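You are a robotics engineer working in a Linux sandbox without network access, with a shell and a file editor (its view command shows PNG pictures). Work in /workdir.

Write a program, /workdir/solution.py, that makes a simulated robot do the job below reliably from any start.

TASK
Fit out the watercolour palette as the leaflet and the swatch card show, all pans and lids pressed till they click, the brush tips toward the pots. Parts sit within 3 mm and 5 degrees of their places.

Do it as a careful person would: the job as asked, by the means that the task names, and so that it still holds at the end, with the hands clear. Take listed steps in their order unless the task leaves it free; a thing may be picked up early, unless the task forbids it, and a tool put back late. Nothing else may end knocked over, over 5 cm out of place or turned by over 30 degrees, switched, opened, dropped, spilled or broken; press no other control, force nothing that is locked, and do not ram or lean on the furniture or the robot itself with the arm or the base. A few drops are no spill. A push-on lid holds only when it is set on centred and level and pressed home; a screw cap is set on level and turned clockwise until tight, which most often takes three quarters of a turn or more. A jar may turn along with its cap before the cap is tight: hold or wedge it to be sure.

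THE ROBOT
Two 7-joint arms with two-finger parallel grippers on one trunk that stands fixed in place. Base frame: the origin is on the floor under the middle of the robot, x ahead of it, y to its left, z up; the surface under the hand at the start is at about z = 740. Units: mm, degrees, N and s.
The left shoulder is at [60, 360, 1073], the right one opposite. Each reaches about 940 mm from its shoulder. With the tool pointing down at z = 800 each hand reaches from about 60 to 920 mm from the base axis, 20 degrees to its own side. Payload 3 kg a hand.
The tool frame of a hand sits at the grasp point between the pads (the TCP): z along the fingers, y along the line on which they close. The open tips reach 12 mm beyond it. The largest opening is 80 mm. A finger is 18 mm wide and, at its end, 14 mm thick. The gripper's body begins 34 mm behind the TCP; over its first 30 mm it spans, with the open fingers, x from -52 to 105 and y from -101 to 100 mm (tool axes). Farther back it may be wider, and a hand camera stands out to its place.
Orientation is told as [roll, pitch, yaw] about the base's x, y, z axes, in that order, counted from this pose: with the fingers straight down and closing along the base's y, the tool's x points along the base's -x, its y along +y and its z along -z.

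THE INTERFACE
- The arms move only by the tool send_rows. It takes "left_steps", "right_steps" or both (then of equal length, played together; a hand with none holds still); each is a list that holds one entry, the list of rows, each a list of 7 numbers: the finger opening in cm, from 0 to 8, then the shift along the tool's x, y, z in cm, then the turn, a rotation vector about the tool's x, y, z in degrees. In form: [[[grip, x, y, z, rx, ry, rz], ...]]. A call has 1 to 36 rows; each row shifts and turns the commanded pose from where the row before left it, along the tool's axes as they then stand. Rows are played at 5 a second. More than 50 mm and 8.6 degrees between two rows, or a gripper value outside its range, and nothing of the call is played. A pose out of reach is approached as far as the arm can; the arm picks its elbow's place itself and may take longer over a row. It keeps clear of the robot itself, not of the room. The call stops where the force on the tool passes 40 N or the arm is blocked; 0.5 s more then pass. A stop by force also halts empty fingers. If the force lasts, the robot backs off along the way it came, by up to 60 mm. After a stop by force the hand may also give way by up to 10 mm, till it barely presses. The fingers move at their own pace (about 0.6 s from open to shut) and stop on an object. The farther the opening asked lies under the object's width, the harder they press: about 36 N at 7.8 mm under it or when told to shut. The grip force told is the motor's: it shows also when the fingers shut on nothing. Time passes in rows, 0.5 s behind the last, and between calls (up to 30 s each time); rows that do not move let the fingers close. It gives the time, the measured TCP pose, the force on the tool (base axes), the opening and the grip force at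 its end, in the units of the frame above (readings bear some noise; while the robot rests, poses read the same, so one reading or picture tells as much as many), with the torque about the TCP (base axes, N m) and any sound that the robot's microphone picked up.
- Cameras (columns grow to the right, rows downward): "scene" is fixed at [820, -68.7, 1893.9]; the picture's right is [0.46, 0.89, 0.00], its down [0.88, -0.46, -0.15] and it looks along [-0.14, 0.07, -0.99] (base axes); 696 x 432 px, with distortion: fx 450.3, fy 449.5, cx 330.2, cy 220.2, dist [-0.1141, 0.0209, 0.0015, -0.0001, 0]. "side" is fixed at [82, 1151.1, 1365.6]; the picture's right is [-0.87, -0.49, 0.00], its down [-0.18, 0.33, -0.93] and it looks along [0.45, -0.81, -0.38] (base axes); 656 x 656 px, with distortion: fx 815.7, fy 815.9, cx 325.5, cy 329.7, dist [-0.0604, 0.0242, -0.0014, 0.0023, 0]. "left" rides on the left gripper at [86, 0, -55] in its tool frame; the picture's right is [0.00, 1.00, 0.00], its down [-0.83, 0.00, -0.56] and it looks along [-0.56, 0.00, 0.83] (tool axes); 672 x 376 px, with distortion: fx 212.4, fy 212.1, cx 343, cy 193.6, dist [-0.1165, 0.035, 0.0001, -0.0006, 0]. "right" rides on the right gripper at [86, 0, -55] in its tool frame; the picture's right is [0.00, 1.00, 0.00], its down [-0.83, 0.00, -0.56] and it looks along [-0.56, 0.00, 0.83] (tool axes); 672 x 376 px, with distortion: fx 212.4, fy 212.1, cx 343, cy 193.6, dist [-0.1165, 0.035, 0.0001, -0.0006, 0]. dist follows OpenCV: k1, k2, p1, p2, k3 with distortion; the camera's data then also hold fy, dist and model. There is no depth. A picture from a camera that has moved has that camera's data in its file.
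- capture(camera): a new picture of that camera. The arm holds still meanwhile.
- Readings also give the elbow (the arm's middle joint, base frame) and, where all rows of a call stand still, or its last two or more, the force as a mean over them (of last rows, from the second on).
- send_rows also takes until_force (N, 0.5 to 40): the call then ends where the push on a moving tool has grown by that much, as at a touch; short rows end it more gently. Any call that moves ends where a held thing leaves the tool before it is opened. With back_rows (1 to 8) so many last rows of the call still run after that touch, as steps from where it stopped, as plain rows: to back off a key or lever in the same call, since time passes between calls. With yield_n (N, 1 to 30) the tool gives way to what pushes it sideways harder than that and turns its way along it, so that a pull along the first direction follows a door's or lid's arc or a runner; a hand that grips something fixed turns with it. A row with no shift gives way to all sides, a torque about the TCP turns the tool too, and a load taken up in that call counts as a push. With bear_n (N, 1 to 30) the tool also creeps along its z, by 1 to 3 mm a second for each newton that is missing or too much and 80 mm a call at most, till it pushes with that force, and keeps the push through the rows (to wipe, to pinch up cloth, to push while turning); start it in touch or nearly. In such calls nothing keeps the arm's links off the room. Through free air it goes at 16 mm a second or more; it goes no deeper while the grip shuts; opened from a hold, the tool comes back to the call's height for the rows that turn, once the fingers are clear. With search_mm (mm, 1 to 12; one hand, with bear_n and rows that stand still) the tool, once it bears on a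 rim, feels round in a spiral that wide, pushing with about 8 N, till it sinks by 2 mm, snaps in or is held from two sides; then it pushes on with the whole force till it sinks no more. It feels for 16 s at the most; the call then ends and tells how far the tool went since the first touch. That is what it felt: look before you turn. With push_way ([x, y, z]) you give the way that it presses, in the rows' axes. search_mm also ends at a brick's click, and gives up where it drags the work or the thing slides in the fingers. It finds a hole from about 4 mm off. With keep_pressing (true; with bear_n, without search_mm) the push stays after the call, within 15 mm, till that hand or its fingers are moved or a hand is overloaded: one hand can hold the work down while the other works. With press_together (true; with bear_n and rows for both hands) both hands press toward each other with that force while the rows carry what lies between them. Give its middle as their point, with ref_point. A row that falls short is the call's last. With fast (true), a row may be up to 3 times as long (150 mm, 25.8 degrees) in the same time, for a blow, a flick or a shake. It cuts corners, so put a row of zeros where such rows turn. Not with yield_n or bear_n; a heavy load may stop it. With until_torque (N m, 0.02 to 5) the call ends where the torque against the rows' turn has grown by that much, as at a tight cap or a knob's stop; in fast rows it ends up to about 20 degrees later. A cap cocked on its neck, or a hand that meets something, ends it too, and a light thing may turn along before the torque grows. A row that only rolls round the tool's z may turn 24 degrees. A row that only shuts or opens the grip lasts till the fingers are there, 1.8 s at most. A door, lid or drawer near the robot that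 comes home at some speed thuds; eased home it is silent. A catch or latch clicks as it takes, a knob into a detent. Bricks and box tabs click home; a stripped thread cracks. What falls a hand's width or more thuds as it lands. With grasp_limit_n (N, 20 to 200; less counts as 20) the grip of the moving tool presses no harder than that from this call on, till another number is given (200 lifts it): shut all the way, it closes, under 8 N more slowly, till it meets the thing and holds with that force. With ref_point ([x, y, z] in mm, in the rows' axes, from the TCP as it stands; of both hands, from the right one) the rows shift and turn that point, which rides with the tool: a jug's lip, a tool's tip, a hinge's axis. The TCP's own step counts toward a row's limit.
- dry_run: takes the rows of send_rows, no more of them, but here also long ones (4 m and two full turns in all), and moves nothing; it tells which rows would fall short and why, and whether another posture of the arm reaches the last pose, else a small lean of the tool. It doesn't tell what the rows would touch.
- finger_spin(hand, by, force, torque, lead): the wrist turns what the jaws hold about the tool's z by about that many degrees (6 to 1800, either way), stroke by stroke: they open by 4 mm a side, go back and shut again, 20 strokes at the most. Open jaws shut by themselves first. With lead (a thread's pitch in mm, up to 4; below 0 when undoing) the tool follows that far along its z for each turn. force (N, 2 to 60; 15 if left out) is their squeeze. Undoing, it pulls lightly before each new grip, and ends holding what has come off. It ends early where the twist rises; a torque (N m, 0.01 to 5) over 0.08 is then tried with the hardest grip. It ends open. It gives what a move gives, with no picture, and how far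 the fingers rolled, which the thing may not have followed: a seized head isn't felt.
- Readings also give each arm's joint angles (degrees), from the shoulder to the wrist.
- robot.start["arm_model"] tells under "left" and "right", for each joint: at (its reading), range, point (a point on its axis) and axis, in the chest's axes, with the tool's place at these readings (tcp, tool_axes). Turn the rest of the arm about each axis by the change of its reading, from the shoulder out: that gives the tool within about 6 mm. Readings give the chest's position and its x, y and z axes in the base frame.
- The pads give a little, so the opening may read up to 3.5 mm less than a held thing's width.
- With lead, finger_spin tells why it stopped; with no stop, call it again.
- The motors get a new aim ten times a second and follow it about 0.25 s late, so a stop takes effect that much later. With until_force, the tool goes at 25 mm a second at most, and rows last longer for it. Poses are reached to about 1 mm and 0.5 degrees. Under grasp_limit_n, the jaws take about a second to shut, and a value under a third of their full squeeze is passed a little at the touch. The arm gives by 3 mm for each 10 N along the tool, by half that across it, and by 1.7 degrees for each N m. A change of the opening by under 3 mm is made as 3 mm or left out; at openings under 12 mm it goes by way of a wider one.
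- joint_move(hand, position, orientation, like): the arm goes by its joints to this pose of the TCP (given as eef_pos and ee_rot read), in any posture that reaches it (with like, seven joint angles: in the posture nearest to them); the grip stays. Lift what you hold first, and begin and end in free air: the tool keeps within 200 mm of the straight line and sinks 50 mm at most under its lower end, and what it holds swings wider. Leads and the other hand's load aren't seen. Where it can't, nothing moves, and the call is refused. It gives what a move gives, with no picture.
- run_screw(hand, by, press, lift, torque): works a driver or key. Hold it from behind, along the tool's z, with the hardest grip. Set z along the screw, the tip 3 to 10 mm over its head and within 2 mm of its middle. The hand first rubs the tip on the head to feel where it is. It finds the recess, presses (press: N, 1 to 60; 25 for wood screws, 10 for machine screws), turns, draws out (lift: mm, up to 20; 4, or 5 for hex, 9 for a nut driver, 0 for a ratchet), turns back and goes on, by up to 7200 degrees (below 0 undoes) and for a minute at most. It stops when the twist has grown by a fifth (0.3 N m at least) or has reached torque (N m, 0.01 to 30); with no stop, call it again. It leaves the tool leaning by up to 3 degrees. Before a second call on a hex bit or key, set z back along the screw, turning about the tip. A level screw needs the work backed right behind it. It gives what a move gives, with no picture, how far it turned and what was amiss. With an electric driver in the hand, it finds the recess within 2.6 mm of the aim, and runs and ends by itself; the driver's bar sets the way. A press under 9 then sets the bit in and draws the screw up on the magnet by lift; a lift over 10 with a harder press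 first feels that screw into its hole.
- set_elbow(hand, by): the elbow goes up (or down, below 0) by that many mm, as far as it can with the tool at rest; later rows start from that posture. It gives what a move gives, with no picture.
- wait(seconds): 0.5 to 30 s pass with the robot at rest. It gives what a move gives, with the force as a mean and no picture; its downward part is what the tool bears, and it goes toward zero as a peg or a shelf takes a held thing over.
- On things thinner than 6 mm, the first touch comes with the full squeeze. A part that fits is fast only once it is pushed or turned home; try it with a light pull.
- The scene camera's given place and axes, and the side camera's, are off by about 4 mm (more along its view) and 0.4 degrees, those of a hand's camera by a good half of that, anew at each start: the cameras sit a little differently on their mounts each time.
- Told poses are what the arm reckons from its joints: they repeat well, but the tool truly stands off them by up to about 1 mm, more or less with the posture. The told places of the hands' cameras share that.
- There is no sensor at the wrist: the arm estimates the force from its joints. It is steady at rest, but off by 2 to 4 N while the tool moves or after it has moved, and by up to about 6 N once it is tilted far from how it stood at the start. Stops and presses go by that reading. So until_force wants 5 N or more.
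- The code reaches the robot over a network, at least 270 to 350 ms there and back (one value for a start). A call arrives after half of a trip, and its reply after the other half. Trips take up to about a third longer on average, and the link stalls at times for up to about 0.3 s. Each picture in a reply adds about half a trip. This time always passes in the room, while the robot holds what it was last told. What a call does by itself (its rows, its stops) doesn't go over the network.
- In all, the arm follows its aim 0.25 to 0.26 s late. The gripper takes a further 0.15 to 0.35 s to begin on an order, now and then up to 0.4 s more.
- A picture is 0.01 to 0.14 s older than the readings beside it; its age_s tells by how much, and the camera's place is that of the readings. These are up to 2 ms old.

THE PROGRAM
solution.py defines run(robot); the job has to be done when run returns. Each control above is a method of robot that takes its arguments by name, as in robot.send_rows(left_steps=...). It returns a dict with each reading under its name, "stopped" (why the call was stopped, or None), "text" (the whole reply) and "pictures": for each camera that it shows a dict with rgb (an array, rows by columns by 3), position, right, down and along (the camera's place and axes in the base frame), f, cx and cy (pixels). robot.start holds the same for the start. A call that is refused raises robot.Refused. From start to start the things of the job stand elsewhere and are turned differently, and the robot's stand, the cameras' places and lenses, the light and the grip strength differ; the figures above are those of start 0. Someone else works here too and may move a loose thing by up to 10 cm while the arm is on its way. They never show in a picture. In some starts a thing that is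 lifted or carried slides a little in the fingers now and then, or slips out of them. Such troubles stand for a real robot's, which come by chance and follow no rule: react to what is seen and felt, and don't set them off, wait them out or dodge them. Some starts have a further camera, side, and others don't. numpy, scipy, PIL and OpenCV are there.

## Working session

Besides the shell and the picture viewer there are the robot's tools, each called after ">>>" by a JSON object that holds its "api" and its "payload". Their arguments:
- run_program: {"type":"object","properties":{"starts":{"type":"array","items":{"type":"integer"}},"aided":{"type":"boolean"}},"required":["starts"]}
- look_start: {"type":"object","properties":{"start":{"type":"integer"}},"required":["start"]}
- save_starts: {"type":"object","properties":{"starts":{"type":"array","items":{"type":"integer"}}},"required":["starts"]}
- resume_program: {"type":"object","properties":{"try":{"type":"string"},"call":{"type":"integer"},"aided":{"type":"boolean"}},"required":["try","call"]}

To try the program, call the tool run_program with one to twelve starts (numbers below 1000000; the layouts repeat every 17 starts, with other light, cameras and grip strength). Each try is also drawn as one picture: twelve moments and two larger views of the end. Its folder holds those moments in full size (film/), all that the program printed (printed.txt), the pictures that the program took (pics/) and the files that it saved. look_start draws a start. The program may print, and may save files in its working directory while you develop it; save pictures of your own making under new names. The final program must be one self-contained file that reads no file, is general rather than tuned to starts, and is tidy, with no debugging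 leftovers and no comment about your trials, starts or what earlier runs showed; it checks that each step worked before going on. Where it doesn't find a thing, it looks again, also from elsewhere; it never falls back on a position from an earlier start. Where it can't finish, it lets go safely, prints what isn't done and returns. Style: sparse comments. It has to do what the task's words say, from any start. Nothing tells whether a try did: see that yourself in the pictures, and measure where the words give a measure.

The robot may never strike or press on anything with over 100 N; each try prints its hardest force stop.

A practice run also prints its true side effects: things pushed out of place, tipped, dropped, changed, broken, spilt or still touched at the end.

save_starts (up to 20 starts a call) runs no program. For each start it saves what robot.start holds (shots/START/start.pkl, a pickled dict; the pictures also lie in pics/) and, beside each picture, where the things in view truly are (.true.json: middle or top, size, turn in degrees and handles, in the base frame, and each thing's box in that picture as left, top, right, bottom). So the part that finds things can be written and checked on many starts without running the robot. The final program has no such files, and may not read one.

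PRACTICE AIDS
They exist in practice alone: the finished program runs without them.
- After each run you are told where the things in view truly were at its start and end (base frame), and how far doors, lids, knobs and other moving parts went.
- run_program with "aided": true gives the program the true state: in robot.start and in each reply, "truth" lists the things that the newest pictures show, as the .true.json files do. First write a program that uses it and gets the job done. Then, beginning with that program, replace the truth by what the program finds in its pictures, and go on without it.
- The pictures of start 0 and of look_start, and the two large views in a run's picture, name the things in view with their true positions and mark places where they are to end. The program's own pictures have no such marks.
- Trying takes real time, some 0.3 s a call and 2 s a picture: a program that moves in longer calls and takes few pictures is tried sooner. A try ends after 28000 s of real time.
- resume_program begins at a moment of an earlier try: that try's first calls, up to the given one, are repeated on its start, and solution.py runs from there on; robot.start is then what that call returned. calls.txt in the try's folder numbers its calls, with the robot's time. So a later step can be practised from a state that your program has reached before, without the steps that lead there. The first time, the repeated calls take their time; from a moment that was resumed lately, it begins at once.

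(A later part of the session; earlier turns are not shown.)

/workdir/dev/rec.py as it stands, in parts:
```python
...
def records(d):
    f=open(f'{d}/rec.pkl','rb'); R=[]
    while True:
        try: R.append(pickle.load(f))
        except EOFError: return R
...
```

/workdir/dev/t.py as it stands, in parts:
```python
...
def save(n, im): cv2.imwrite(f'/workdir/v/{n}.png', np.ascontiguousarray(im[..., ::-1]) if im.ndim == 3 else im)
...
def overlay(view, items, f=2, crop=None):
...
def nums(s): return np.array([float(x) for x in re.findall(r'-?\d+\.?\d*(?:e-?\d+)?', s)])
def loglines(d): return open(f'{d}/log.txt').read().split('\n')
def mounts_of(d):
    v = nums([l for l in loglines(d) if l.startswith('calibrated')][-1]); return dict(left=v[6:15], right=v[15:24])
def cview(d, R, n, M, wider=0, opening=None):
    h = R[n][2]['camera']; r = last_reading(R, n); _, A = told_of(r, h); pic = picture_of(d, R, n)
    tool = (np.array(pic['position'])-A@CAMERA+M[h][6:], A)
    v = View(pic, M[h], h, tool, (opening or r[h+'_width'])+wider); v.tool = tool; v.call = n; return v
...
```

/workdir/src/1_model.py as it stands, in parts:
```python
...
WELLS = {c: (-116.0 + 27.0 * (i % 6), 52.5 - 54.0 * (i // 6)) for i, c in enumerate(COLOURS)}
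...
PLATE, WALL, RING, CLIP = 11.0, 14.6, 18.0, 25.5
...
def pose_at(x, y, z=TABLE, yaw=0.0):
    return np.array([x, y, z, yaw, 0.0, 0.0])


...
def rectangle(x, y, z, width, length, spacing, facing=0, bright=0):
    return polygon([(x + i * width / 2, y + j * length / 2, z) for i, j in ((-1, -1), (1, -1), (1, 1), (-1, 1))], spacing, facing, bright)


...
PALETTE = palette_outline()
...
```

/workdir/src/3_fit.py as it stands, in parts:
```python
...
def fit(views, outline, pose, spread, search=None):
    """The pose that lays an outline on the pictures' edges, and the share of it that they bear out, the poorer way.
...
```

```bash
cd /workdir; cat dev/devhead.py dev/sum.sh dev/ed.py dev/t.py dev/rec.py; ls runs; df -h /workdir | tail -1
```

```text
import pickle, time
np.set_printoptions(suppress=True, linewidth=200, precision=2)
LOG = []


def note(*a):
    with open('log.txt', 'a') as f: print(*a, file=f)
    if str(a[0]).startswith(('END',)): print(*(str(x)[:110] for x in a))


def note_call(arms, hand, options):
    extra = [l[:250] for l in arms.reading['text'].split('\n') if not l.startswith(('left', 'right', 'clock', 'chest', 'stops so'))]
    if extra: note('      reply', arms.robot.n, extra)


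class recorded:
    def __init__(s, robot):
        s.robot, s.start, s.Refused, s.n = robot, robot.start, robot.Refused, 0
        s.keep('start', {}, robot.start)

    def keep(s, name, kw, r):
        for p in r.get('pictures', {}).values(): p['call'] = s.n
        light = {**r, 'pictures': {c: {k: v for k, v in p.items() if k != 'rgb'} for c, p in r.get('pictures', {}).items()}}
        with open('rec.pkl', 'ab') as f: pickle.dump((s.n, name, kw, light), f)

    def __getattr__(s, name):
        def call(**kw):
            r = getattr(s.robot, name)(**kw); s.n += 1; s.keep(name, kw, r)
            return r
        return call
#!/bin/sh
# short summary of a run's log
python - "$@" <<'P'
import sys,re
for d in sys.argv[1:]:
    print('==',d); line=''
    for l in open(d+'/log.txt'):
        w=l.split()
        if l.startswith('STEP'):
            if line: print(line)
            line=' '.join(w[1:4])+' '+re.sub(r"[(']|array.*|, ",lambda m:' ' if m[0]==', ' else '',' '.join(w[4:])).replace('right','r').replace('left','l')
        elif l.startswith('    confirm'): line+=' c'+w[-1]
        elif l.startswith('    in hand'): line+=' h%.1f/%s'%(float(l.split('[')[1].split()[0]),w[-1])
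        elif l.startswith('    first'): line+=' F'+re.sub(r'\s+',' ',l.split('off')[1].strip())
        elif l.startswith(('    searched','    pot','    SLID')): line+=' '+re.sub(r'\s+',' ',l.strip())
        elif l.startswith('    pressed'): line+=' P'+w[-2][0]+w[-1]
        elif 'heard: pop' in l or 'thud' in l: line+=' '+l.split('heard')[1][:14]
        elif l.startswith(('TROUBLE','straight','END')) or l.startswith('  seen') and line: line+='\n   '+l.strip()[:120]
        elif l.startswith('    review') and ('brush' in l or float(w[-1])<.5 and 'pot' not in l): line+='\n   '+l.strip()[:120]
    print(line)
P
def sub(f,a,b):
    f=[x for x in __import__('glob').glob(f'/workdir/src/{f}_*.py')][0]
    s=open(f).read(); assert s.count(a)==1,(f,a,s.count(a)); open(f,'w').write(s.replace(a,b))
def between(f,a,b,new):
    f=[x for x in __import__('glob').glob(f'/workdir/src/{f}_*.py')][0]
    s=open(f).read(); assert s.count(a)==1,(f,a,s.count(a)); i=s.index(a); j=s.index(b,i+1) if b else len(s); open(f,'w').write(s[:i]+new+s[j:])
import sys, glob, pickle, json, time
sys.path.insert(0, '/workdir/dev')
for _f in sorted(glob.glob('/workdir/src/[0-9]*.py')): exec(compile(open(_f).read(), _f, 'exec'))
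def save(n, im): cv2.imwrite(f'/workdir/v/{n}.png', np.ascontiguousarray(im[..., ::-1]) if im.ndim == 3 else im)
def tile(ims, cols):
    ims = list(ims)
    while len(ims) % cols: ims.append(np.zeros_like(ims[0]))
    return np.vstack([np.hstack(ims[i:i+cols]) for i in range(0, len(ims), cols)])
def rundir(n): return glob.glob(f'/workdir/runs/00[345]_start{n}')[0]
def oldviews(d, pat='*survey'):
    out = []
    for f in sorted(glob.glob(f'{d}/snap_{pat}.pkl')):
        p = pickle.load(open(f, 'rb')); h = f.split('/')[-1].split('_')[2]; r = p['reading']
        tool = None if h == 'scene' else (np.array(r[h+'_eef_pos']), Rotation.from_euler('xyz', r[h+'_ee_rot'], degrees=True).as_matrix() @ DOWN)
        v = View(p, np.zeros(9), h, tool, r.get(h+'_width', 80)); out.append(v)
    return out
def truth(n):
    T = {}
    for f in glob.glob(f'/workdir/shots/{n % 17}/pics/*.true.json'):
        th = json.load(open(f))['things']
        if len(th) == 16:
            names = ['palette', 'blue pot', 'green pot', 'red brush', 'black brush'] + [c+' pan' for c in COLOURS[:11]]
            return {k: np.array(t['centre']+[t['yaw']]) for k, t in zip(names, th)}
def top(im): return np.ascontiguousarray(im[::-1, ::-1])
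def unlog(c): return np.clip(np.exp(c)-14, 0, 255).astype(np.uint8)
def overlay(view, items, f=2, crop=None):
    im = cv2.resize(view.rgb, None, fx=f, fy=f, interpolation=cv2.INTER_CUBIC)
    allp = []
    for outline, pose in items:
        t = Trace(view, outline, pose, 3); w = t.nearest(t.shifts(pose), 1.5)[1] if len(t.rows) else []
        for (u, v), k in zip(t.pixels, w):
            cv2.circle(im, (int(((u+.5)*f-.5)*16), int(((v+.5)*f-.5)*16)), 14, (0, 255, 0) if k > .4 else (255, 0, 255), -1, cv2.LINE_AA, 4); allp.append((u, v))
    if crop:
        c = (np.mean(allp, 0) if allp else np.array([336, 188]))*f
        im = cv2.getRectSubPix(im, (crop, crop), tuple(map(float, c)))
    return top(im)
C0 = np.array([-0.68,0.42,0.17,-0.06,-0.23,-0.15,0,0,0]); np.set_printoptions(suppress=True,linewidth=170,precision=2)
def fitshape(groups, make, g0, gspread, mount=None, mspread=np.zeros(6), rounds=3, pspread=(3,3,0,3,0,0)):
    """groups: list of (views, pose); make(g) -> outline. Fits geometry g, poses, mount."""
    n = len(g0); mount = C0 if mount is None else mount
    vals = np.concatenate([g0, mount] + [p for _, p in groups]).astype(float)
    spread = np.concatenate([gspread, mspread] + [pspread]*len(groups)); prior = vals.copy()
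    for r in range(rounds):
        o = make(vals[:n]); tr = []
        for k, (vs, _) in enumerate(groups):
            for v in vs:
                v.remount(vals[n:n+6]); t = Trace(v, np.c_[o, np.arange(len(o))], vals[n+6+6*k:n+12+6*k], 4); t.k = k; tr.append(t)
        def sh(x):
            o = make(x[:n]); out = []
            for t in tr:
                t.view.remount(x[n:n+6]); t.points = o[t.outline[:, 7].astype(int), :3]; out.append(t.shifts(x[n+6+6*t.k:n+12+6*t.k]))
            return out
        vals = settle(tr, sh, vals, prior, spread)
    s = sh(vals); fitshape.res = [(t, t.nearest(a, 1.5)[0]-a, t.nearest(a, 1.5)[1]) for t, a in zip(tr, s)]
    print('geom', np.round(vals[:n], 2), 'mount', np.round(vals[n:n+6], 2), 'q', np.round(np.mean(np.concatenate([r[2] for r in fitshape.res])), 3))
    return vals[:n], vals[n:n+6], vals[n+6:].reshape(-1, 6)
def rect(x,y,z,w,l,n1,n2,facing=0):
    c=[np.array((x+i*w/2,y+j*l/2,z)) for i,j in ((-1,-1),(1,-1),(1,1),(-1,1))]
    return np.vstack([edge(c[i-1],c[i],np.linalg.norm(c[i]-c[i-1])/(n2,n1)[i%2],facing) for i in range(4)])
def orth(v, pose, xs, ys, z, res=0.1):
    X, Y = np.meshgrid(np.arange(*xs, res), np.arange(*ys, res)[::-1])
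    im = v.pick(v.rgb, v.project(placed(np.stack([X, Y, 0*X+z], -1), pose)), cv2.INTER_CUBIC).copy()
    for u in range(int(xs[0]), int(xs[1])+1):
        if u % 5 == 0: cv2.line(im, (int((u-xs[0])/res), 0), (int((u-xs[0])/res), 8 if u % 10 else 20), (255, 0, 0))
    for u in range(int(ys[0]), int(ys[1])+1):
        if u % 5 == 0: cv2.line(im, (0, int((ys[1]-u)/res)), (8 if u % 10 else 20, int((ys[1]-u)/res)), (255, 0, 0))
    return im
def startviews(n):
    s = pickle.load(open(f'/workdir/shots/{n}/start.pkl', 'rb')); out = []
    for h in HANDS:
        out.append(View(s['pictures'][h], np.zeros(9), h, (np.array(s[h+'_eef_pos']), Rotation.from_euler('xyz', s[h+'_ee_rot'], degrees=True).as_matrix() @ DOWN)))
    return out
def rectify(views, pose, w, L, res=0.5, pad=10):
    Y, S_ = np.meshgrid(np.arange(w/2+pad, -w/2-pad, -res), np.arange(L+pad, -pad, -res))
    P = placed(np.stack([0*Y, Y, 0*Y+2], -1)+S_[..., None]*SLOPE, pose); acc = 0; ws = 1e-9
    nrm = turn(pose[3]) @ [-np.cos(.5), 0, np.sin(.5)]
    for v in views:
        px = v.project(P); d = v.origin-P; k = (v.focal[0]*np.maximum(d@nrm, 0)/(d**2).sum(-1))**6*v.sees(px)
        acc = acc+v.pick(v.image, px, cv2.INTER_CUBIC)*k[..., None]; ws = ws+k
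    return np.clip(acc/ws[..., None], 0, 255).astype(np.uint8)
def note(*a): print(*a)
def note_call(*a): pass
from rec import records
def told_of(r,h): return np.array(r[h+'_eef_pos']),Rotation.from_euler('xyz',r[h+'_ee_rot'],degrees=True).as_matrix()@DOWN
def rundir2(k): return glob.glob(f'/workdir/runs/{k:03d}_start*')[0] if isinstance(k,int) else k
def picture_of(d,R,n,cam=None):
    cam=cam or R[n][2]['camera']; p=dict(R[n][3]['pictures'][cam])
    fs=sorted((f for f in glob.glob(f'{d}/pics/*.png') if '/000_' not in f),key=lambda f:int(f.split('/')[-1].split('_')[0])); k=sum(r[1]=='capture' for r in R[:n])
    if 'resumed' in R[0][2]: k+=len(fs)-sum(r[1]=='capture' for r in R)
    p['rgb']=cv2.imread(fs[k] if n else f'{d}/pics/000_{cam}.png')[...,::-1].copy(); return p
def last_reading(R,n):
    while R[n][1] not in('send_rows','start'): n-=1
    return R[n][3]
def view_of(d,R,n,mount=np.zeros(9),wider=0):
    h=R[n][2]['camera']; r=last_reading(R,n); p,A=told_of(r,h)
    return View(picture_of(d,R,n),mount,h,(p+mount[6:],A),r[h+'_width']+wider)
import re
def nums(s): return np.array([float(x) for x in re.findall(r'-?\d+\.?\d*(?:e-?\d+)?', s)])
def loglines(d): return open(f'{d}/log.txt').read().split('\n')
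def mounts_of(d):
    v = nums([l for l in loglines(d) if l.startswith('calibrated')][-1]); return dict(left=v[6:15], right=v[15:24])
def cview(d, R, n, M, wider=0, opening=None):
    h = R[n][2]['camera']; r = last_reading(R, n); _, A = told_of(r, h); pic = picture_of(d, R, n)
    tool = (np.array(pic['position'])-A@CAMERA+M[h][6:], A)
    v = View(pic, M[h], h, tool, (opening or r[h+'_width'])+wider); v.tool = tool; v.call = n; return v
KIND = {k.name: k for k in KINDS}
def episodes(d):
    out = []
    for l in loglines(d):
        w = l.split()
        if l.startswith('STEP'): out.append(dict(name=w[1]+' '+w[2], kind=KIND[w[2]], hand=re.search("'(left|right)'", l)[1], g=nums(l.split("',")[1]), looks=[], lines=[]))
        if not out: continue
        e = out[-1]; e['lines'].append(l)
        if l.startswith('    confirm') and ',' in l and 'pre' not in e: e['pre'] = nums(l.split(']')[0])[-2:].astype(int); e['pose'] = pose_at(*nums(l.split(']')[1])[:4])
        if l.startswith('    gripped'): e['offset'] = nums(l.split('offset')[1]); e['want'] = 1
        if l.startswith('      slack') and e.pop('want', 0): e['post'] = int(w[2])
        if l.startswith('    in hand'): e['looks'].append(int(w[2]))
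    return out
import pickle,sys,numpy as np
def records(d):
    f=open(f'{d}/rec.pkl','rb'); R=[]
    while True:
        try: R.append(pickle.load(f))
        except EOFError: return R
if __name__=='__main__':
    R=records(sys.argv[1]); a,b=map(int,sys.argv[2:4])
    for n,name,kw,r in R[a:b+1]:
        if name!='send_rows': print(n,name); continue
        h='left' if 'left_steps' in kw else 'right'; rows=np.array(kw[h+'_steps'][0])
        print(n,h[0],len(rows),'g%.1f'%(rows[-1,0]*10),np.round(rows[:,1:4].sum(0)*10,1),{k:v for k,v in kw.items() if 'steps' not in k and k!='push_way'},r[h+'_eef_pos'],r[h+'_ee_rot'],'F',r[h+'_contact_force'],'w',r[h+'_width'],r[h+'_finger_force'],'t',r['clock'],[l[:200] for l in r['text'].split('\n') if not l.startswith(('left','right','clock','chest'))])
002_start0
003_start0
003_start1
003_start2
004_start3
004_start4
004_start5
004_start6
004_start7
004_start8
004_start9
005_start10
005_start11
005_start12
005_start13
005_start14
005_start15
005_start16
006_start0
007_start0
008_start0
009_start0
010_start0
011_start0
011_start5
012_start0
013_start5
013_start6
/dev/vda        252G  2.6G   79G   4% /
```

```bash
cd /workdir; dev/sum.sh runs/013_start5 runs/013_start6; grep -E "calibrated" runs/013_start*/log.txt runs/011_start0/log.txt; sed -n '/STEP orange/,/STEP red/p' runs/013_start6/log.txt
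```

```text
== runs/013_start5
 c0.62
yellow pan 129.6 r 180 0 0  c0.87 h-1.8/0.74 h0.0/0.38 h0.4/0.43 F[ 1.31 0.71 -1.49] -0.59 PT-1.79
orange pan 164.6 l 0 0 0  c0.85 h-0.4/0.62 h0.7/0.57 h-0.3/0.53 F[ 0.87 0.08 -0.74] 0.5 PT-0.9
red pan 200.3 r 0 0 0  c0.82 h0.2/0.49
   TROUBLE 104 stopped in row 10 (right hand): the held thing left the tool; the commanded pose is now the measured one
   TROUBLE 105 the red pan is not in the hand
   seen pan [616.52 -97.6  740.   174.97] 1.56 [0.75 0.82 0.21] 1
red pan 242.7 l 90 0 0  c0.83
red pan 275.3 l 180 0 0  c0.84 h0.2/0.61 h0.1/0.63 h0.0/0.68 F[ 0.9 0.26 -0.67] 0.4 PT-0.9
pink pan 306.0 l 90 -20 0  c0.74
pink pan 334.4 r 0 0 0  c0.62 h-0.2/0.69 h4.7/0.33 SLID [-0.38 0.33 15.31] h-0.7/0.56 F[ 1.08 0.17 -1.07] -0.25 PT-1.35
purple pan 377.9 l 180 0 0  c0.88 h0.3/0.54 h0.3/0.65 h0.5/0.75 F[ 0.12 0.12 -0.25] 0.62 PT-0.49
blue pan 414.6 r 0 0 0  c0.83 h-0.5/0.63 h2.9/0.41 SLID [-0.67 0.44 14.07] h0.4/0.64 F[ 0.91 0.1 -1.35] -0.46 PT-0.46
teal pan 450.4 l 180 0 0  c0.75 h0.3/0.62 h0.0/0.62 h0.0/0.51 F[ 0.45 -0.28 -0.15] -0.15 PT-1.06
green pan 489.5 l 180 0 0  c0.74 h0.1/0.44 h-0.1/0.55 h-0.0/0.7 F[ 0.56 -0.85 3.26] 3.35 searched [-2.75 -0.68 -0.73] -0.64 PT-0.64
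beige pan 523.6 r 270 20 0  c0.65
beige pan 554.3 r 180 0 0  c0.76 h-1.2/0.67 h0.3/0.62 h0.2/0.63 F[-0.42 0.64 -0.04] 0.03 PT-1.27
brown pan 586.0 l 270 20 0  c0.81
brown pan 616.9 l 0 0 0  c0.77 h-0.3/0.66 h-0.0/0.77 h-0.1/0.67 F[-0.38 0.12 0.12] 0.2 PT-0.9
grey pan 649.4 l 180 0 0  c0.76 h-1.2/0.75 h0.1/0.67 h-0.1/0.61 F[-0.06 0.24 0.3 ] 0.45 PT-0.55
black pan 680.6 r 0 0 0  c0.76 h-1.4/0.55 h0.3/0.67 h0.1/0.62 F[ 0.57 -0.41 -0.05] 0.1 PT-1.11
blue pot 719.7 r 30 20 0  c0.71
blue pot 749.0 l 195 0 0  c0.64 h-2.3/0.77 h0.5/0.65 h0.3/0.75 F[ 0.27 0.07 -0.06] 0.44 PF0.44
green pot 786.1 r 30 0 0  c0.65 h-0.6/0.84 h0.3/0.78 h-0.4/0.77 F[ 1.58 -0.17 -0.32] 0.25 PF0.15
blue lid 825.5 r 165 0 0  c0.83 h0.2/0.74 h0.2/0.54 pot [-0.19 -0.28] 0.65 h0.3/0.6 pot [-0.18 -0.41] 0.7 F[-1.76 -0.31 7.22] 7.25 searched [-1.14 -0. -0.77] -0.74 PT-0.74
green lid 857.6 r 120 0 0  c0.82 h-0.6/0.65 h1.0/0.63 pot [-0.01 -0.02] 0.74 h0.5/0.62 pot [-0.17 -0.14] 0.76 F[-0.59 -1.26 -0.11] 0.2 PT-0.61
red brush 889.4 l 180 0 0  c0.68 h-1.0/0.59 h0.1/0.61 h0.1/0.47 F[0.7 0.18 0.03] -0.01 PF-0.11
   review red brush [483] [ 0.2  -0.08  0.  ] 0.19 0.74
black brush 928.3 l 180 0 0  c0.76 h-0.8/0.71 h0.0/0.67 h0.0/0.66 F[ 0.33 0.07 -0.1 ] -0.35 PF-0.35
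   review black brush [504] [0.01 0.14 0.  ] 0.16 0.77
   review black brush [507, 509] [0.38 0.26 0.  ] 0.06 0.76
   review red brush [507, 509] [0.36 0.18 0.  ] 0.13 0.83
   END [] 18 977.9
== runs/013_start6
 c0.49
yellow pan 132.8 r 180 0 0  c0.59 h-2.5/0.35 h0.2/0.24 h0.3/0.41 F[0.39 0.23 0.42] 1.48 PF0.19
yellow pan 185.3 r 0 0 0  c0.47
yellow pan 214.7 r 180 0 0  c0.63 h-0.9/0.62 h-0.2/0.45 h0.2/0.62 F[ 1.17 -0.22 -1.92] -0.8 PT-0.8
orange pan 245.3 l 0 10 0  c0.69
orange pan 276.7 r 0 0 0  c0.79 h-0.0/0.46 h-0.1/0.41 h-0.4/0.46 F[ 1.04 -0.07 -2.27] -1.1 PT-1.1
red pan 310.8 r 0 0 0  c0.81 h-0.9/0.59 h-0.2/0.54 h-0.2/0.71 F[ 0.99 -0.34 -1.41] -0.34 PT-1.44
pink pan 343.2 l 0 0 0  c0.78 h-0.4/0.47 h-0.1/0.41 h0.0/0.37 F[ 1.09 -0.58 2.2 ] 3.5 searched [-3.17 0.53 -0.51] 0.8 PT-1.1
purple pan 384.8 l 0 0 0  c0.7 h0.1/0.67 h0.5/0.66 h0.3/0.64 F[ 0.57 -0.14 2.39] 3.25 searched [-4.32 0.6 -0.81] 0.05 PT-1.25
blue pan 425.6 r 0 10 0  c0.69
blue pan 455.9 r 180 0 0  c0.78 h-2.0/0.59 h0.2/0.57 h-0.1/0.6 F[ 2.13 0.46 -1.77] -0.86 PT-2.17
teal pan 490.0 l 180 0 0  c0.84 h-0.9/0.61 h0.1/0.67 h-0.1/0.68 F[-0.19 -0.11 -0.7 ] -0.2 PT-1.29
green pan 530.4 r 0 0 0  c0.75 h-0.8/0.51 h-0.1/0.64 h0.1/0.6 F[ 1.41 0. -0.13] 0.25 PT-0.84
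beige pan 566.7 r 180 0 0  c0.72 h-1.4/0.29 h0.1/0.49 h-0.2/0.46 F[ 1.25 0.17 -1.02] -0.7 PT-1.78
brown pan 600.1 l 0 0 0  c0.75 h-0.8/0.69 h-0.2/0.53 h-0.1/0.72 F[ 1.12 -0.33 -0.39] 0.2 PT-1.1
grey pan 635.3 l 180 -35 0  c0.63
grey pan 665.2 l 0 0 0  c0.62 h-1.4/0.53 h0.2/0.65 h-0.1/0.55 F[ 0.34 -0.78 2.15] 2.49 searched [ 4.92 0.04 -0.85] -0.51 PT-1.89
black pan 706.2 r 270 10 0  c0.8
black pan 737.9 r 0 0 0  c0.56 h-0.8/0.66 h0.6/0.46 h0.7/0.53 F[ 0.48 -0.23 -0.08] 0.15 PT-1.35
blue pot 771.3 r 0 10 0  c0.71
blue pot 802.7 r 180 0 0  c0.7 h-0.3/0.79 h-0.1/0.61 h0.1/0.59 F[ 0.63 -0.68 -0.08] 0.45 PF0.35
green pot 836.6 r 135 0 0  c0.58 h-1.2/0.71 h0.3/0.81 h0.1/0.79 F[ 1.16 -0.61 -0.53] 0.09 PF-0.01
blue lid 869.0 r 135 0 0  c0.77 h-1.9/0.7 h0.0/0.67 pot [ 0.8 -0.36] 0.79 h0.1/0.67 pot [ 0.73 -0.54] 0.82 F[ 0.45 -0.21 -0.44] 0.71 PT-3.08
green lid 901.4 r 135 0 0  c0.73 h0.3/0.55 h-0.0/0.51 pot [ 0.15 -0.54] 0.72 h0.2/0.55 pot [ 0.22 -0.29] 0.75 F[-0.15 -0.13 0.78] 0.95 PT-0.85
red brush 932.4 l 180 0 0  c0.66 h-0.5/0.65 h-0.1/0.61 h0.2/0.53 F[ 0.23 0.02 -0.36] 0.15 PF-0.05
   review red brush [503] [ 1.   -0.06  0.  ] 0.27 0.69
black brush 971.6 l 180 0 0  c0.66 h-0.3/0.64 h-0.0/0.59 h-0.0/0.6 F[ 0.93 0.16 -0.92] -0.5 PF-0.7
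   review black brush [525] [0.13 0.13 0.  ] 0.02 0.61
   review black brush [528, 530] [0.23 0.14 0.  ] 0.02 0.73
   review red brush [528, 530] [0.83 0.19 0.  ] 0.05 0.78
   END [] 18 1022.9
runs/013_start5/log.txt:calibrated [586.1   39.26 740.   165.82   0.     0.  ] [-0.88  2.03  0.43 -0.04 -0.   -0.24  0.51 -0.19  0.04] [ 0.77 -2.09 -1.39  0.03 -0.12 -0.27 -0.51  0.19 -0.02]
runs/013_start5/log.txt:calibrated [585.58  40.26 740.   165.8    0.     0.  ] [-0.88  1.11  0.46 -0.09  0.   -0.3   0.3   0.61  0.07] [ 2.3  -3.   -1.54  0.03 -0.1  -0.24 -0.3  -0.61  0.01]
runs/013_start6/log.txt:calibrated [618.82  -7.92 740.   184.51   0.     0.  ] [-0.06  0.7   0.96  0.2   0.19 -0.06  0.2   0.   -0.  ] [-0.06 -0.84 -0.1   0.29  0.14  0.01 -0.2  -0.   -0.01]
runs/013_start6/log.txt:calibrated [619.24  -4.84 740.   184.5    0.     0.  ] [ 2.22  0.61  1.1   0.17  0.2  -0.08  0.42  0.58 -0.  ] [ 3.38 -0.9   0.26  0.25  0.17  0.06 -0.42 -0.58  0.03]
runs/011_start0/log.txt:calibrated [589.25  -0.51 740.   270.01   0.     0.  ] [ 1.69  0.62 -2.95 -0.29 -0.06 -0.19  0.05  0.39  0.08] [-1.55 -0.21  0.15 -0.14 -0.24 -0.1  -0.05 -0.39 -0.01]
runs/011_start0/log.txt:calibrated [589.98   0.34 740.   270.03   0.     0.  ] [ 2.1   0.5  -2.24 -0.36 -0.1  -0.28 -0.08  0.96  0.13] [-0.56  0.34  0.18 -0.12 -0.23 -0.08  0.08 -0.96  0.06]
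STEP orange pan 245.3 ('left', 0, 10, 0, array([610.  , 150.  , 740.  ,   0.59]))
      move right [738.36 -48.19 920.     4.6    0.07   0.27] miss [ 0.2   0.13 -1.07] [ 0.07 -0.03 -0.  ]
      move right [ 600. -540.  920.    0.    0.    0.] miss [-2.04 -0.36  0.33] [-0.   0.4  0.2]
      move left [807.64 108.4  844.57   0.59  10.     0.  ] miss [-0.37 -0.24  0.42] [0.12 0.   0.09]
      slack left 118 [-0.43 -1.18 -0.16] aim off [-0.74 -0.42  0.13]
    confirm orange pan [118] [807.85 107.63 740.     0.33   0.     0.  ] moved [-1.43 -0.78  0.   -0.26] 0.69
      move left [806.21 107.62 798.     0.33  10.     0.  ] miss [ 0.08 -0.22 -0.46] [ 0.05 -0.   -0.27]
      move left [806.21 107.62 759.57   0.33  10.     0.  ] miss [ 0.28 -0.02 -0.23] [ 0.05 -0.   -0.27]
    gripped 28.8 24.5 offset [ 0.97  0.   13.38]
      move left [806.3  107.62 806.34   0.42  10.    -0.03] miss [0.18 0.39 0.1 ] [ 0.04 -0.   -0.18]
      move left [608.64 149.99 806.34   0.59  10.     0.  ] miss [-0.55  0.82 -0.6 ] [-0.08 -0.2   0.09]
      move left [608.64 149.99 767.34   0.59  10.     0.  ] miss [ 0.65 -0.08 -0.3 ] [-0.08 -0.2   0.09]
      bear 6 {} [609.39 150.31 759.24   0.6   10.4   -0.  ] [0.3, 0.1, 6.2] True
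      bear 4.0 {} [609.39 150.41 759.34   0.5   10.3    0.  ] [-0.6, -0.9, 4.6] True
      move left [609.39 150.41 787.01   0.5   10.3    0.  ] miss [-0.6  -0.3  -3.07] [-0.1  0.1  0. ]
STEP orange pan 276.7 ('right', 0, 0, 0, array([711.41, -49.34, 752.  , 364.18]))
      move left [609.19 150.31 920.     0.5   10.27   0.03] miss [-0.2   0.1  -1.66] [-0.07  0.17  0.  ]
      move left [600. 540. 920.  -0.   0.   0.] miss [ 0.39  0.01 -1.56] [ 0.   0.3 -0.1]
      move right [610.82 150.42 843.2    0.5    0.     0.  ] miss [-0.16  0.63  0.23] [-0.   0.1  0.3]
      slack right 133 [ 0.2 -0.1 -0.1] aim off [-0.48 -0.11 -0.05]
    confirm orange pan [133] [611.06 151.11 740.     0.8    0.     0.  ] moved [0.24 0.69 0.   0.3 ] 0.79
      move right [611.06 151.11 798.     0.8    0.     0.  ] miss [ 0.02 -0.8  -0.47] [ 0.   0.3 -0.3]
      move right [611.06 151.11 758.2    0.8    0.     0.  ] miss [-0.08 -0.3  -0.07] [ 0.   0.2 -0.3]
    gripped 29.0 24.8 offset [-0.12  0.   12.13]
      slack right 138 [ 0.59  0.44 -0.05] aim off [0.34 0.34 0.1 ]
    in hand 138 [-0.03  0.91 -0.  ] 0.46
      move right [611.38 151.36 805.13   1.1   -0.2    0.  ] miss [ 0.7   0.   -0.05] [ 0. -0. -0.]
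      move right [711.29 -49.82 805.13   4.18   0.     0.  ] miss [-0.91 -0.22  0.05] [ 0.1  -0.2   0.18]
      slack right 141 [0.39 0.79 0.25] aim off [-0.81  0.2   0.33]
    in hand 141 [-0.13  0.58 -0.  ] 0.41
    palette [141] [618.62  -3.7  740.74 184.07  -0.24  -0.06] 0.45
      move right [710.93 -50.26 777.73   4.07   0.     0.  ] miss [ 0.25  0.26 -0.35] [ 0.2  -0.1   0.07]
      slack right 143 [0.5  0.69 0.1 ] aim off [ 0.28  0.07 -0.38]
    in hand 143 [-0.39  0.17  0.  ] 0.46
    palette [141, 143] [618.57  -3.51 740.77 184.06  -0.29  -0.11] 0.46
      move right [710.72 -50.1  774.23   4.06   0.     0.  ] miss [-0.94 -0.4   0.5 ] [-0.3   0.1   0.06]
      reply 145 ['heard: snap']
      bear 7 {} [711.68 -50.09 769.03   4.     0.4    0.  ] [1.7, -0.3, 5.9] True
    first orange pan off [ 1.04 -0.07 -2.27] -1.1
    pressed orange pan True -1.1
      bear 4.0 {} [711.68 -50.09 769.03   3.9    0.3   -0.2 ] [-2.3, -0.2, 5.8] True
      move right [711.68 -50.09 797.9    3.9    0.3   -0.2 ] miss [-0.5   0.   -1.47] [-0. -0.  0.]
STEP red pan 310.8 ('right', 0, 0, 0, array([684.13, -51.49, 752.  , 364.06]))
```

```bash
cd /workdir; cat > /tmp/a.py <<'E'
exec(open('/workdir/dev/t.py').read())
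plate = rectangle(0, 0, PLATE, 285, 180, 3, 0, 1)
top_w = np.vstack([rectangle(u, v, WALL, 21.1, 31.2, 4, 1, 1) for u,v in WELLS.values()])
for d in ('runs/013_start5','runs/013_start6','runs/011_start0'):
    R=records(d); M=mounts_of(d); L=loglines(d)
    pal=nums([l for l in L if l.startswith('calibrated')][-1])[:6]
    caps=[n for n,name,kw,r in R if name=='capture' and kw['camera']!='scene'][8:14]
    print(d)
    for n in caps:
        v=cview(d,R,n,M)
        print('  far',n,v.hand,[ (np.round(fit([v],o,pal,(2,2,2,1,0.1,0.1))[0]-pal,2)[:3]) for o in (PALETTE,plate,PALETTE[len(plate):])])
    k=0
    for l in L:
        if l.startswith('    palette') and ',' in l.split(']')[0]:
            ns=nums(l.split(']')[0]).astype(int); p=nums(l.split(']')[1]); k+=1
            if k>6: break
            vs=[cview(d,R,n,M,8) for n in ns]; p0=pose_at(*p[:2],740,p[3])
            print('  near',ns,vs[0].hand,[ (np.round(fit(vs,o,p0,(2,2,2,1,0.1,0.1))[0]-p0,2)[2:]) for o in (PALETTE,plate,PALETTE[len(plate):])])
E
python /tmp/a.py; grep review runs/013_start*/log.txt | awk '{print $3,$4,$(NF-1),$NF}' | tr '\n' ';'
```

```text
runs/013_start5
  far 23 left [array([-0.08,  0.3 ,  0.45]), array([-0.65,  0.27,  0.24]), array([0.18, 0.57, 0.61])]
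  far 25 left [array([ 0.36, -0.21,  0.12]), array([ 0.  , -0.36,  0.25]), array([0.54, 0.32, 0.44])]
  far 27 left [array([ 0.37,  0.01, -0.36]), array([ 0.09, -0.17, -0.29]), array([0.55, 0.51, 0.37])]
  far 31 right [array([ 0.23,  0.1 , -0.12]), array([-0.23, -0.09,  0.07]), array([ 0.41,  0.48, -0.17])]
  far 33 right [array([0.24, 0.07, 0.38]), array([-0.04,  0.09,  0.35]), array([0.34, 0.19, 0.43])]
  far 35 right [array([ 0.11, -0.08, -0.06]), array([-0.18, -0.17, -0.04]), array([0.28, 0.38, 0.4 ])]
  near [64 66] right [array([ 0.66, -0.02, -0.3 ,  0.13]), array([ 0.08,  0.01,  0.02, -0.  ]), array([ 0.9 ,  0.08, -0.02,  0.08])]
  near [85 87] left [array([ 0.98, -0.01, -0.25,  0.05]), array([ 0.55,  0.03,  0.05, -0.  ]), array([1.29, 0.04, 0.03, 0.06])]
  near [108 110] right [array([ 0.02, -0.01, -0.1 ,  0.13]), array([ 0.28, -0.11, -0.03, -0.07]), array([-0.92,  0.16, -0.  , -0.01])]
  near [140 142] left [array([ 0.81, -0.  , -0.26,  0.07]), array([0.45, 0.  , 0.01, 0.01]), array([1.02, 0.02, 0.01, 0.02])]
  near [175 177] right [array([ 0.6 , -0.01, -0.27,  0.1 ]), array([ 0.06,  0.07,  0.  , -0.07]), array([ 0.85, -0.02,  0.01,  0.05])]
  near [195 197] left [array([ 0.74, -0.01, -0.16,  0.1 ]), array([ 0.47, -0.  ,  0.05, -0.02]), array([ 1.02, -0.03,  0.01,  0.05])]
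runs/013_start6
  far 22 left [array([-0.04,  0.08, -0.01]), array([-0.05, -0.05,  0.24]), array([-0.43,  0.93, -0.92])]
  far 25 left [array([0.21, 0.11, 0.2 ]), array([ 0.36, -0.27,  0.69]), array([-0.17,  0.83, -0.16])]
  far 27 left [array([-0.19,  0.01, -0.15]), array([ 0.46, -0.07,  0.35]), array([-0.61,  0.98, -0.69])]
  far 31 right [array([0.27, 0.06, 0.  ]), array([ 0.09, -0.22,  0.23]), array([ 0.18,  0.47, -0.66])]
  far 34 right [array([0.29, 0.27, 0.54]), array([0.29, 0.29, 0.61]), array([ 0.01,  0.13, -0.1 ])]
  far 36 right [array([0.4 , 0.03, 0.11]), array([ 0.45, -0.12,  0.12]), array([-0.62,  0.94, -1.18])]
  near [68 70] right [array([ 0.77,  0.  , -0.25, -0.02]), array([ 0.11,  0.22, -0.01, -0.04]), array([0.96, 0.1 , 0.03, 0.06])]
  near [107 109] right [array([ 0.84,  0.04, -0.28, -0.07]), array([ 0.15,  0.17, -0.01, -0.08]), array([1.2 , 0.18, 0.02, 0.08])]
  near [141 143] right [array([ 0.79,  0.01, -0.32, -0.11]), array([ 0.23,  0.16,  0.1 , -0.05]), array([ 1.23,  0.17, -0.02,  0.04])]
  near [159 161] right [array([ 0.66,  0.01, -0.33, -0.1 ]), array([ 0.25,  0.13, -0.01, -0.04]), array([1.02, 0.1 , 0.01, 0.07])]
  near [179 181] left [array([ 1.23,  0.02, -0.21,  0.02]), array([ 0.83,  0.09,  0.02, -0.07]), array([1.69, 0.09, 0.01, 0.  ])]
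  near [199 201] left [array([ 0.85, -0.02, -0.01, -0.03]), array([ 0.6 ,  0.03,  0.11, -0.09]), array([ 1.02,  0.  ,  0.04, -0.02])]
runs/011_start0
  far 24 left [array([ 0.17, -0.16,  1.1 ]), array([ 0.09, -0.15,  1.18]), array([ 0.29, -0.12,  0.83])]
  far 26 left [array([ 0.29, -0.03,  0.84]), array([ 0.1 , -0.18,  0.85]), array([ 0.55, -0.01,  0.65])]
  far 28 left [array([-0.09, -0.02,  1.27]), array([-0.3 ,  0.02,  1.42]), array([ 0.17, -0.02,  1.05])]
  far 32 right [array([ 0.17, -0.03,  1.11]), array([0.09, 0.03, 1.05]), array([ 0.26, -0.01,  1.1 ])]
  far 34 right [array([-0.12,  0.24,  0.7 ]), array([-0.17,  0.54,  0.59]), array([-0.09,  0.28,  0.69])]
  far 36 right [array([ 0.1 , -0.04,  0.95]), array([-0.07, -0.02,  0.99]), array([ 0.25, -0.03,  0.96])]
  near [74 76] right [array([ 1.12,  0.  ,  0.08, -0.01]), array([ 1.25, -0.09, -0.03,  0.01]), array([ 1.11,  0.08,  0.1 , -0.01])]
  near [96 98] right [array([ 1.22, -0.  ,  0.02,  0.02]), array([ 1.23, -0.13,  0.04,  0.05]), array([1.15, 0.01, 0.1 , 0.04])]
  near [118 120] right [array([ 1.1 ,  0.  ,  0.14, -0.02]), array([ 1.31, -0.04,  0.04, -0.08]), array([ 0.94,  0.05,  0.11, -0.01])]
  near [141 143] left [array([ 0.93,  0.05,  0.01, -0.05]), array([ 0.98,  0.06,  0.02, -0.05]), array([0.92, 0.05, 0.02, 0.06])]
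  near [164 166] left [array([1.16, 0.04, 0.07, 0.01]), array([ 1.15,  0.05,  0.05, -0.01]), array([1.22, 0.03, 0.07, 0.12])]
  near [187 189] left [array([ 1.22,  0.05,  0.1 , -0.03]), array([ 1.17,  0.01,  0.09, -0.03]), array([1.3 , 0.06, 0.07, 0.11])]
red brush 0.19 0.74;black brush 0.16 0.77;black brush 0.06 0.76;red brush 0.13 0.83;blue pot -0.0 0.28;green pot -0.0 0.33;blue lid 0.0 0.65;green lid 0.0 0.61;orange pan -0.02 0.81;brown pan 0.49 0.83;blue pan 0.0 0.83;yellow pan 0.07 0.69;green pan 0.36 0.76;purple pan 0.05 0.85;black pan -0.47 0.85;teal pan 0.01 0.82;pink pan -0.1 0.66;beige pan 0.28 0.7;grey pan -0.15 0.68;red pan -0.22 0.79;red brush 0.27 0.69;black brush 0.02 0.61;black brush 0.02 0.73;red brush 0.05 0.78;blue pot -0.0 0.28;green pot -0.0 0.28;blue lid 0.0 0.57;green lid 0.0 0.52;red pan -0.16 0.73;orange pan -0.08 0.75;black pan -0.31 0.75;yellow pan 0.03 0.67;blue pan 0.01 0.71;brown pan 0.23 0.69;purple pan -0.2 0.69;green pan -0.14 0.73;teal pan 0.05 0.76;beige pan -0.49 0.58;pink pan -0.43 0.71;grey pan -0.31 0.51;
```

```bash
cd /workdir; cat > /tmp/a.py <<'E'
exec(open('/workdir/dev/t.py').read())
ims=[]
for d,k0 in (('runs/013_start5',1),('runs/013_start6',3),('runs/011_start0',1)):
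    R=records(d); M=mounts_of(d); L=loglines(d)
    ls=[l for l in L if l.startswith('    palette') and ',' in l.split(']')[0]]
    l=ls[k0]; ns=nums(l.split(']')[0]).astype(int); p=nums(l.split(']')[1])
    vs=[cview(d,R,n,M,8) for n in ns]; p0=pose_at(*p[:2],740,p[3])
    p1=fit(vs,PALETTE,p0,(2,2,2,1,0.1,0.1))[0]
    im=overlay(vs[1],[(PALETTE,p1)],3)
    ims.append(im[200:700,400:1700])
save('o',np.vstack(ims))
E
python /tmp/a.py
```

```text
(no output)
```

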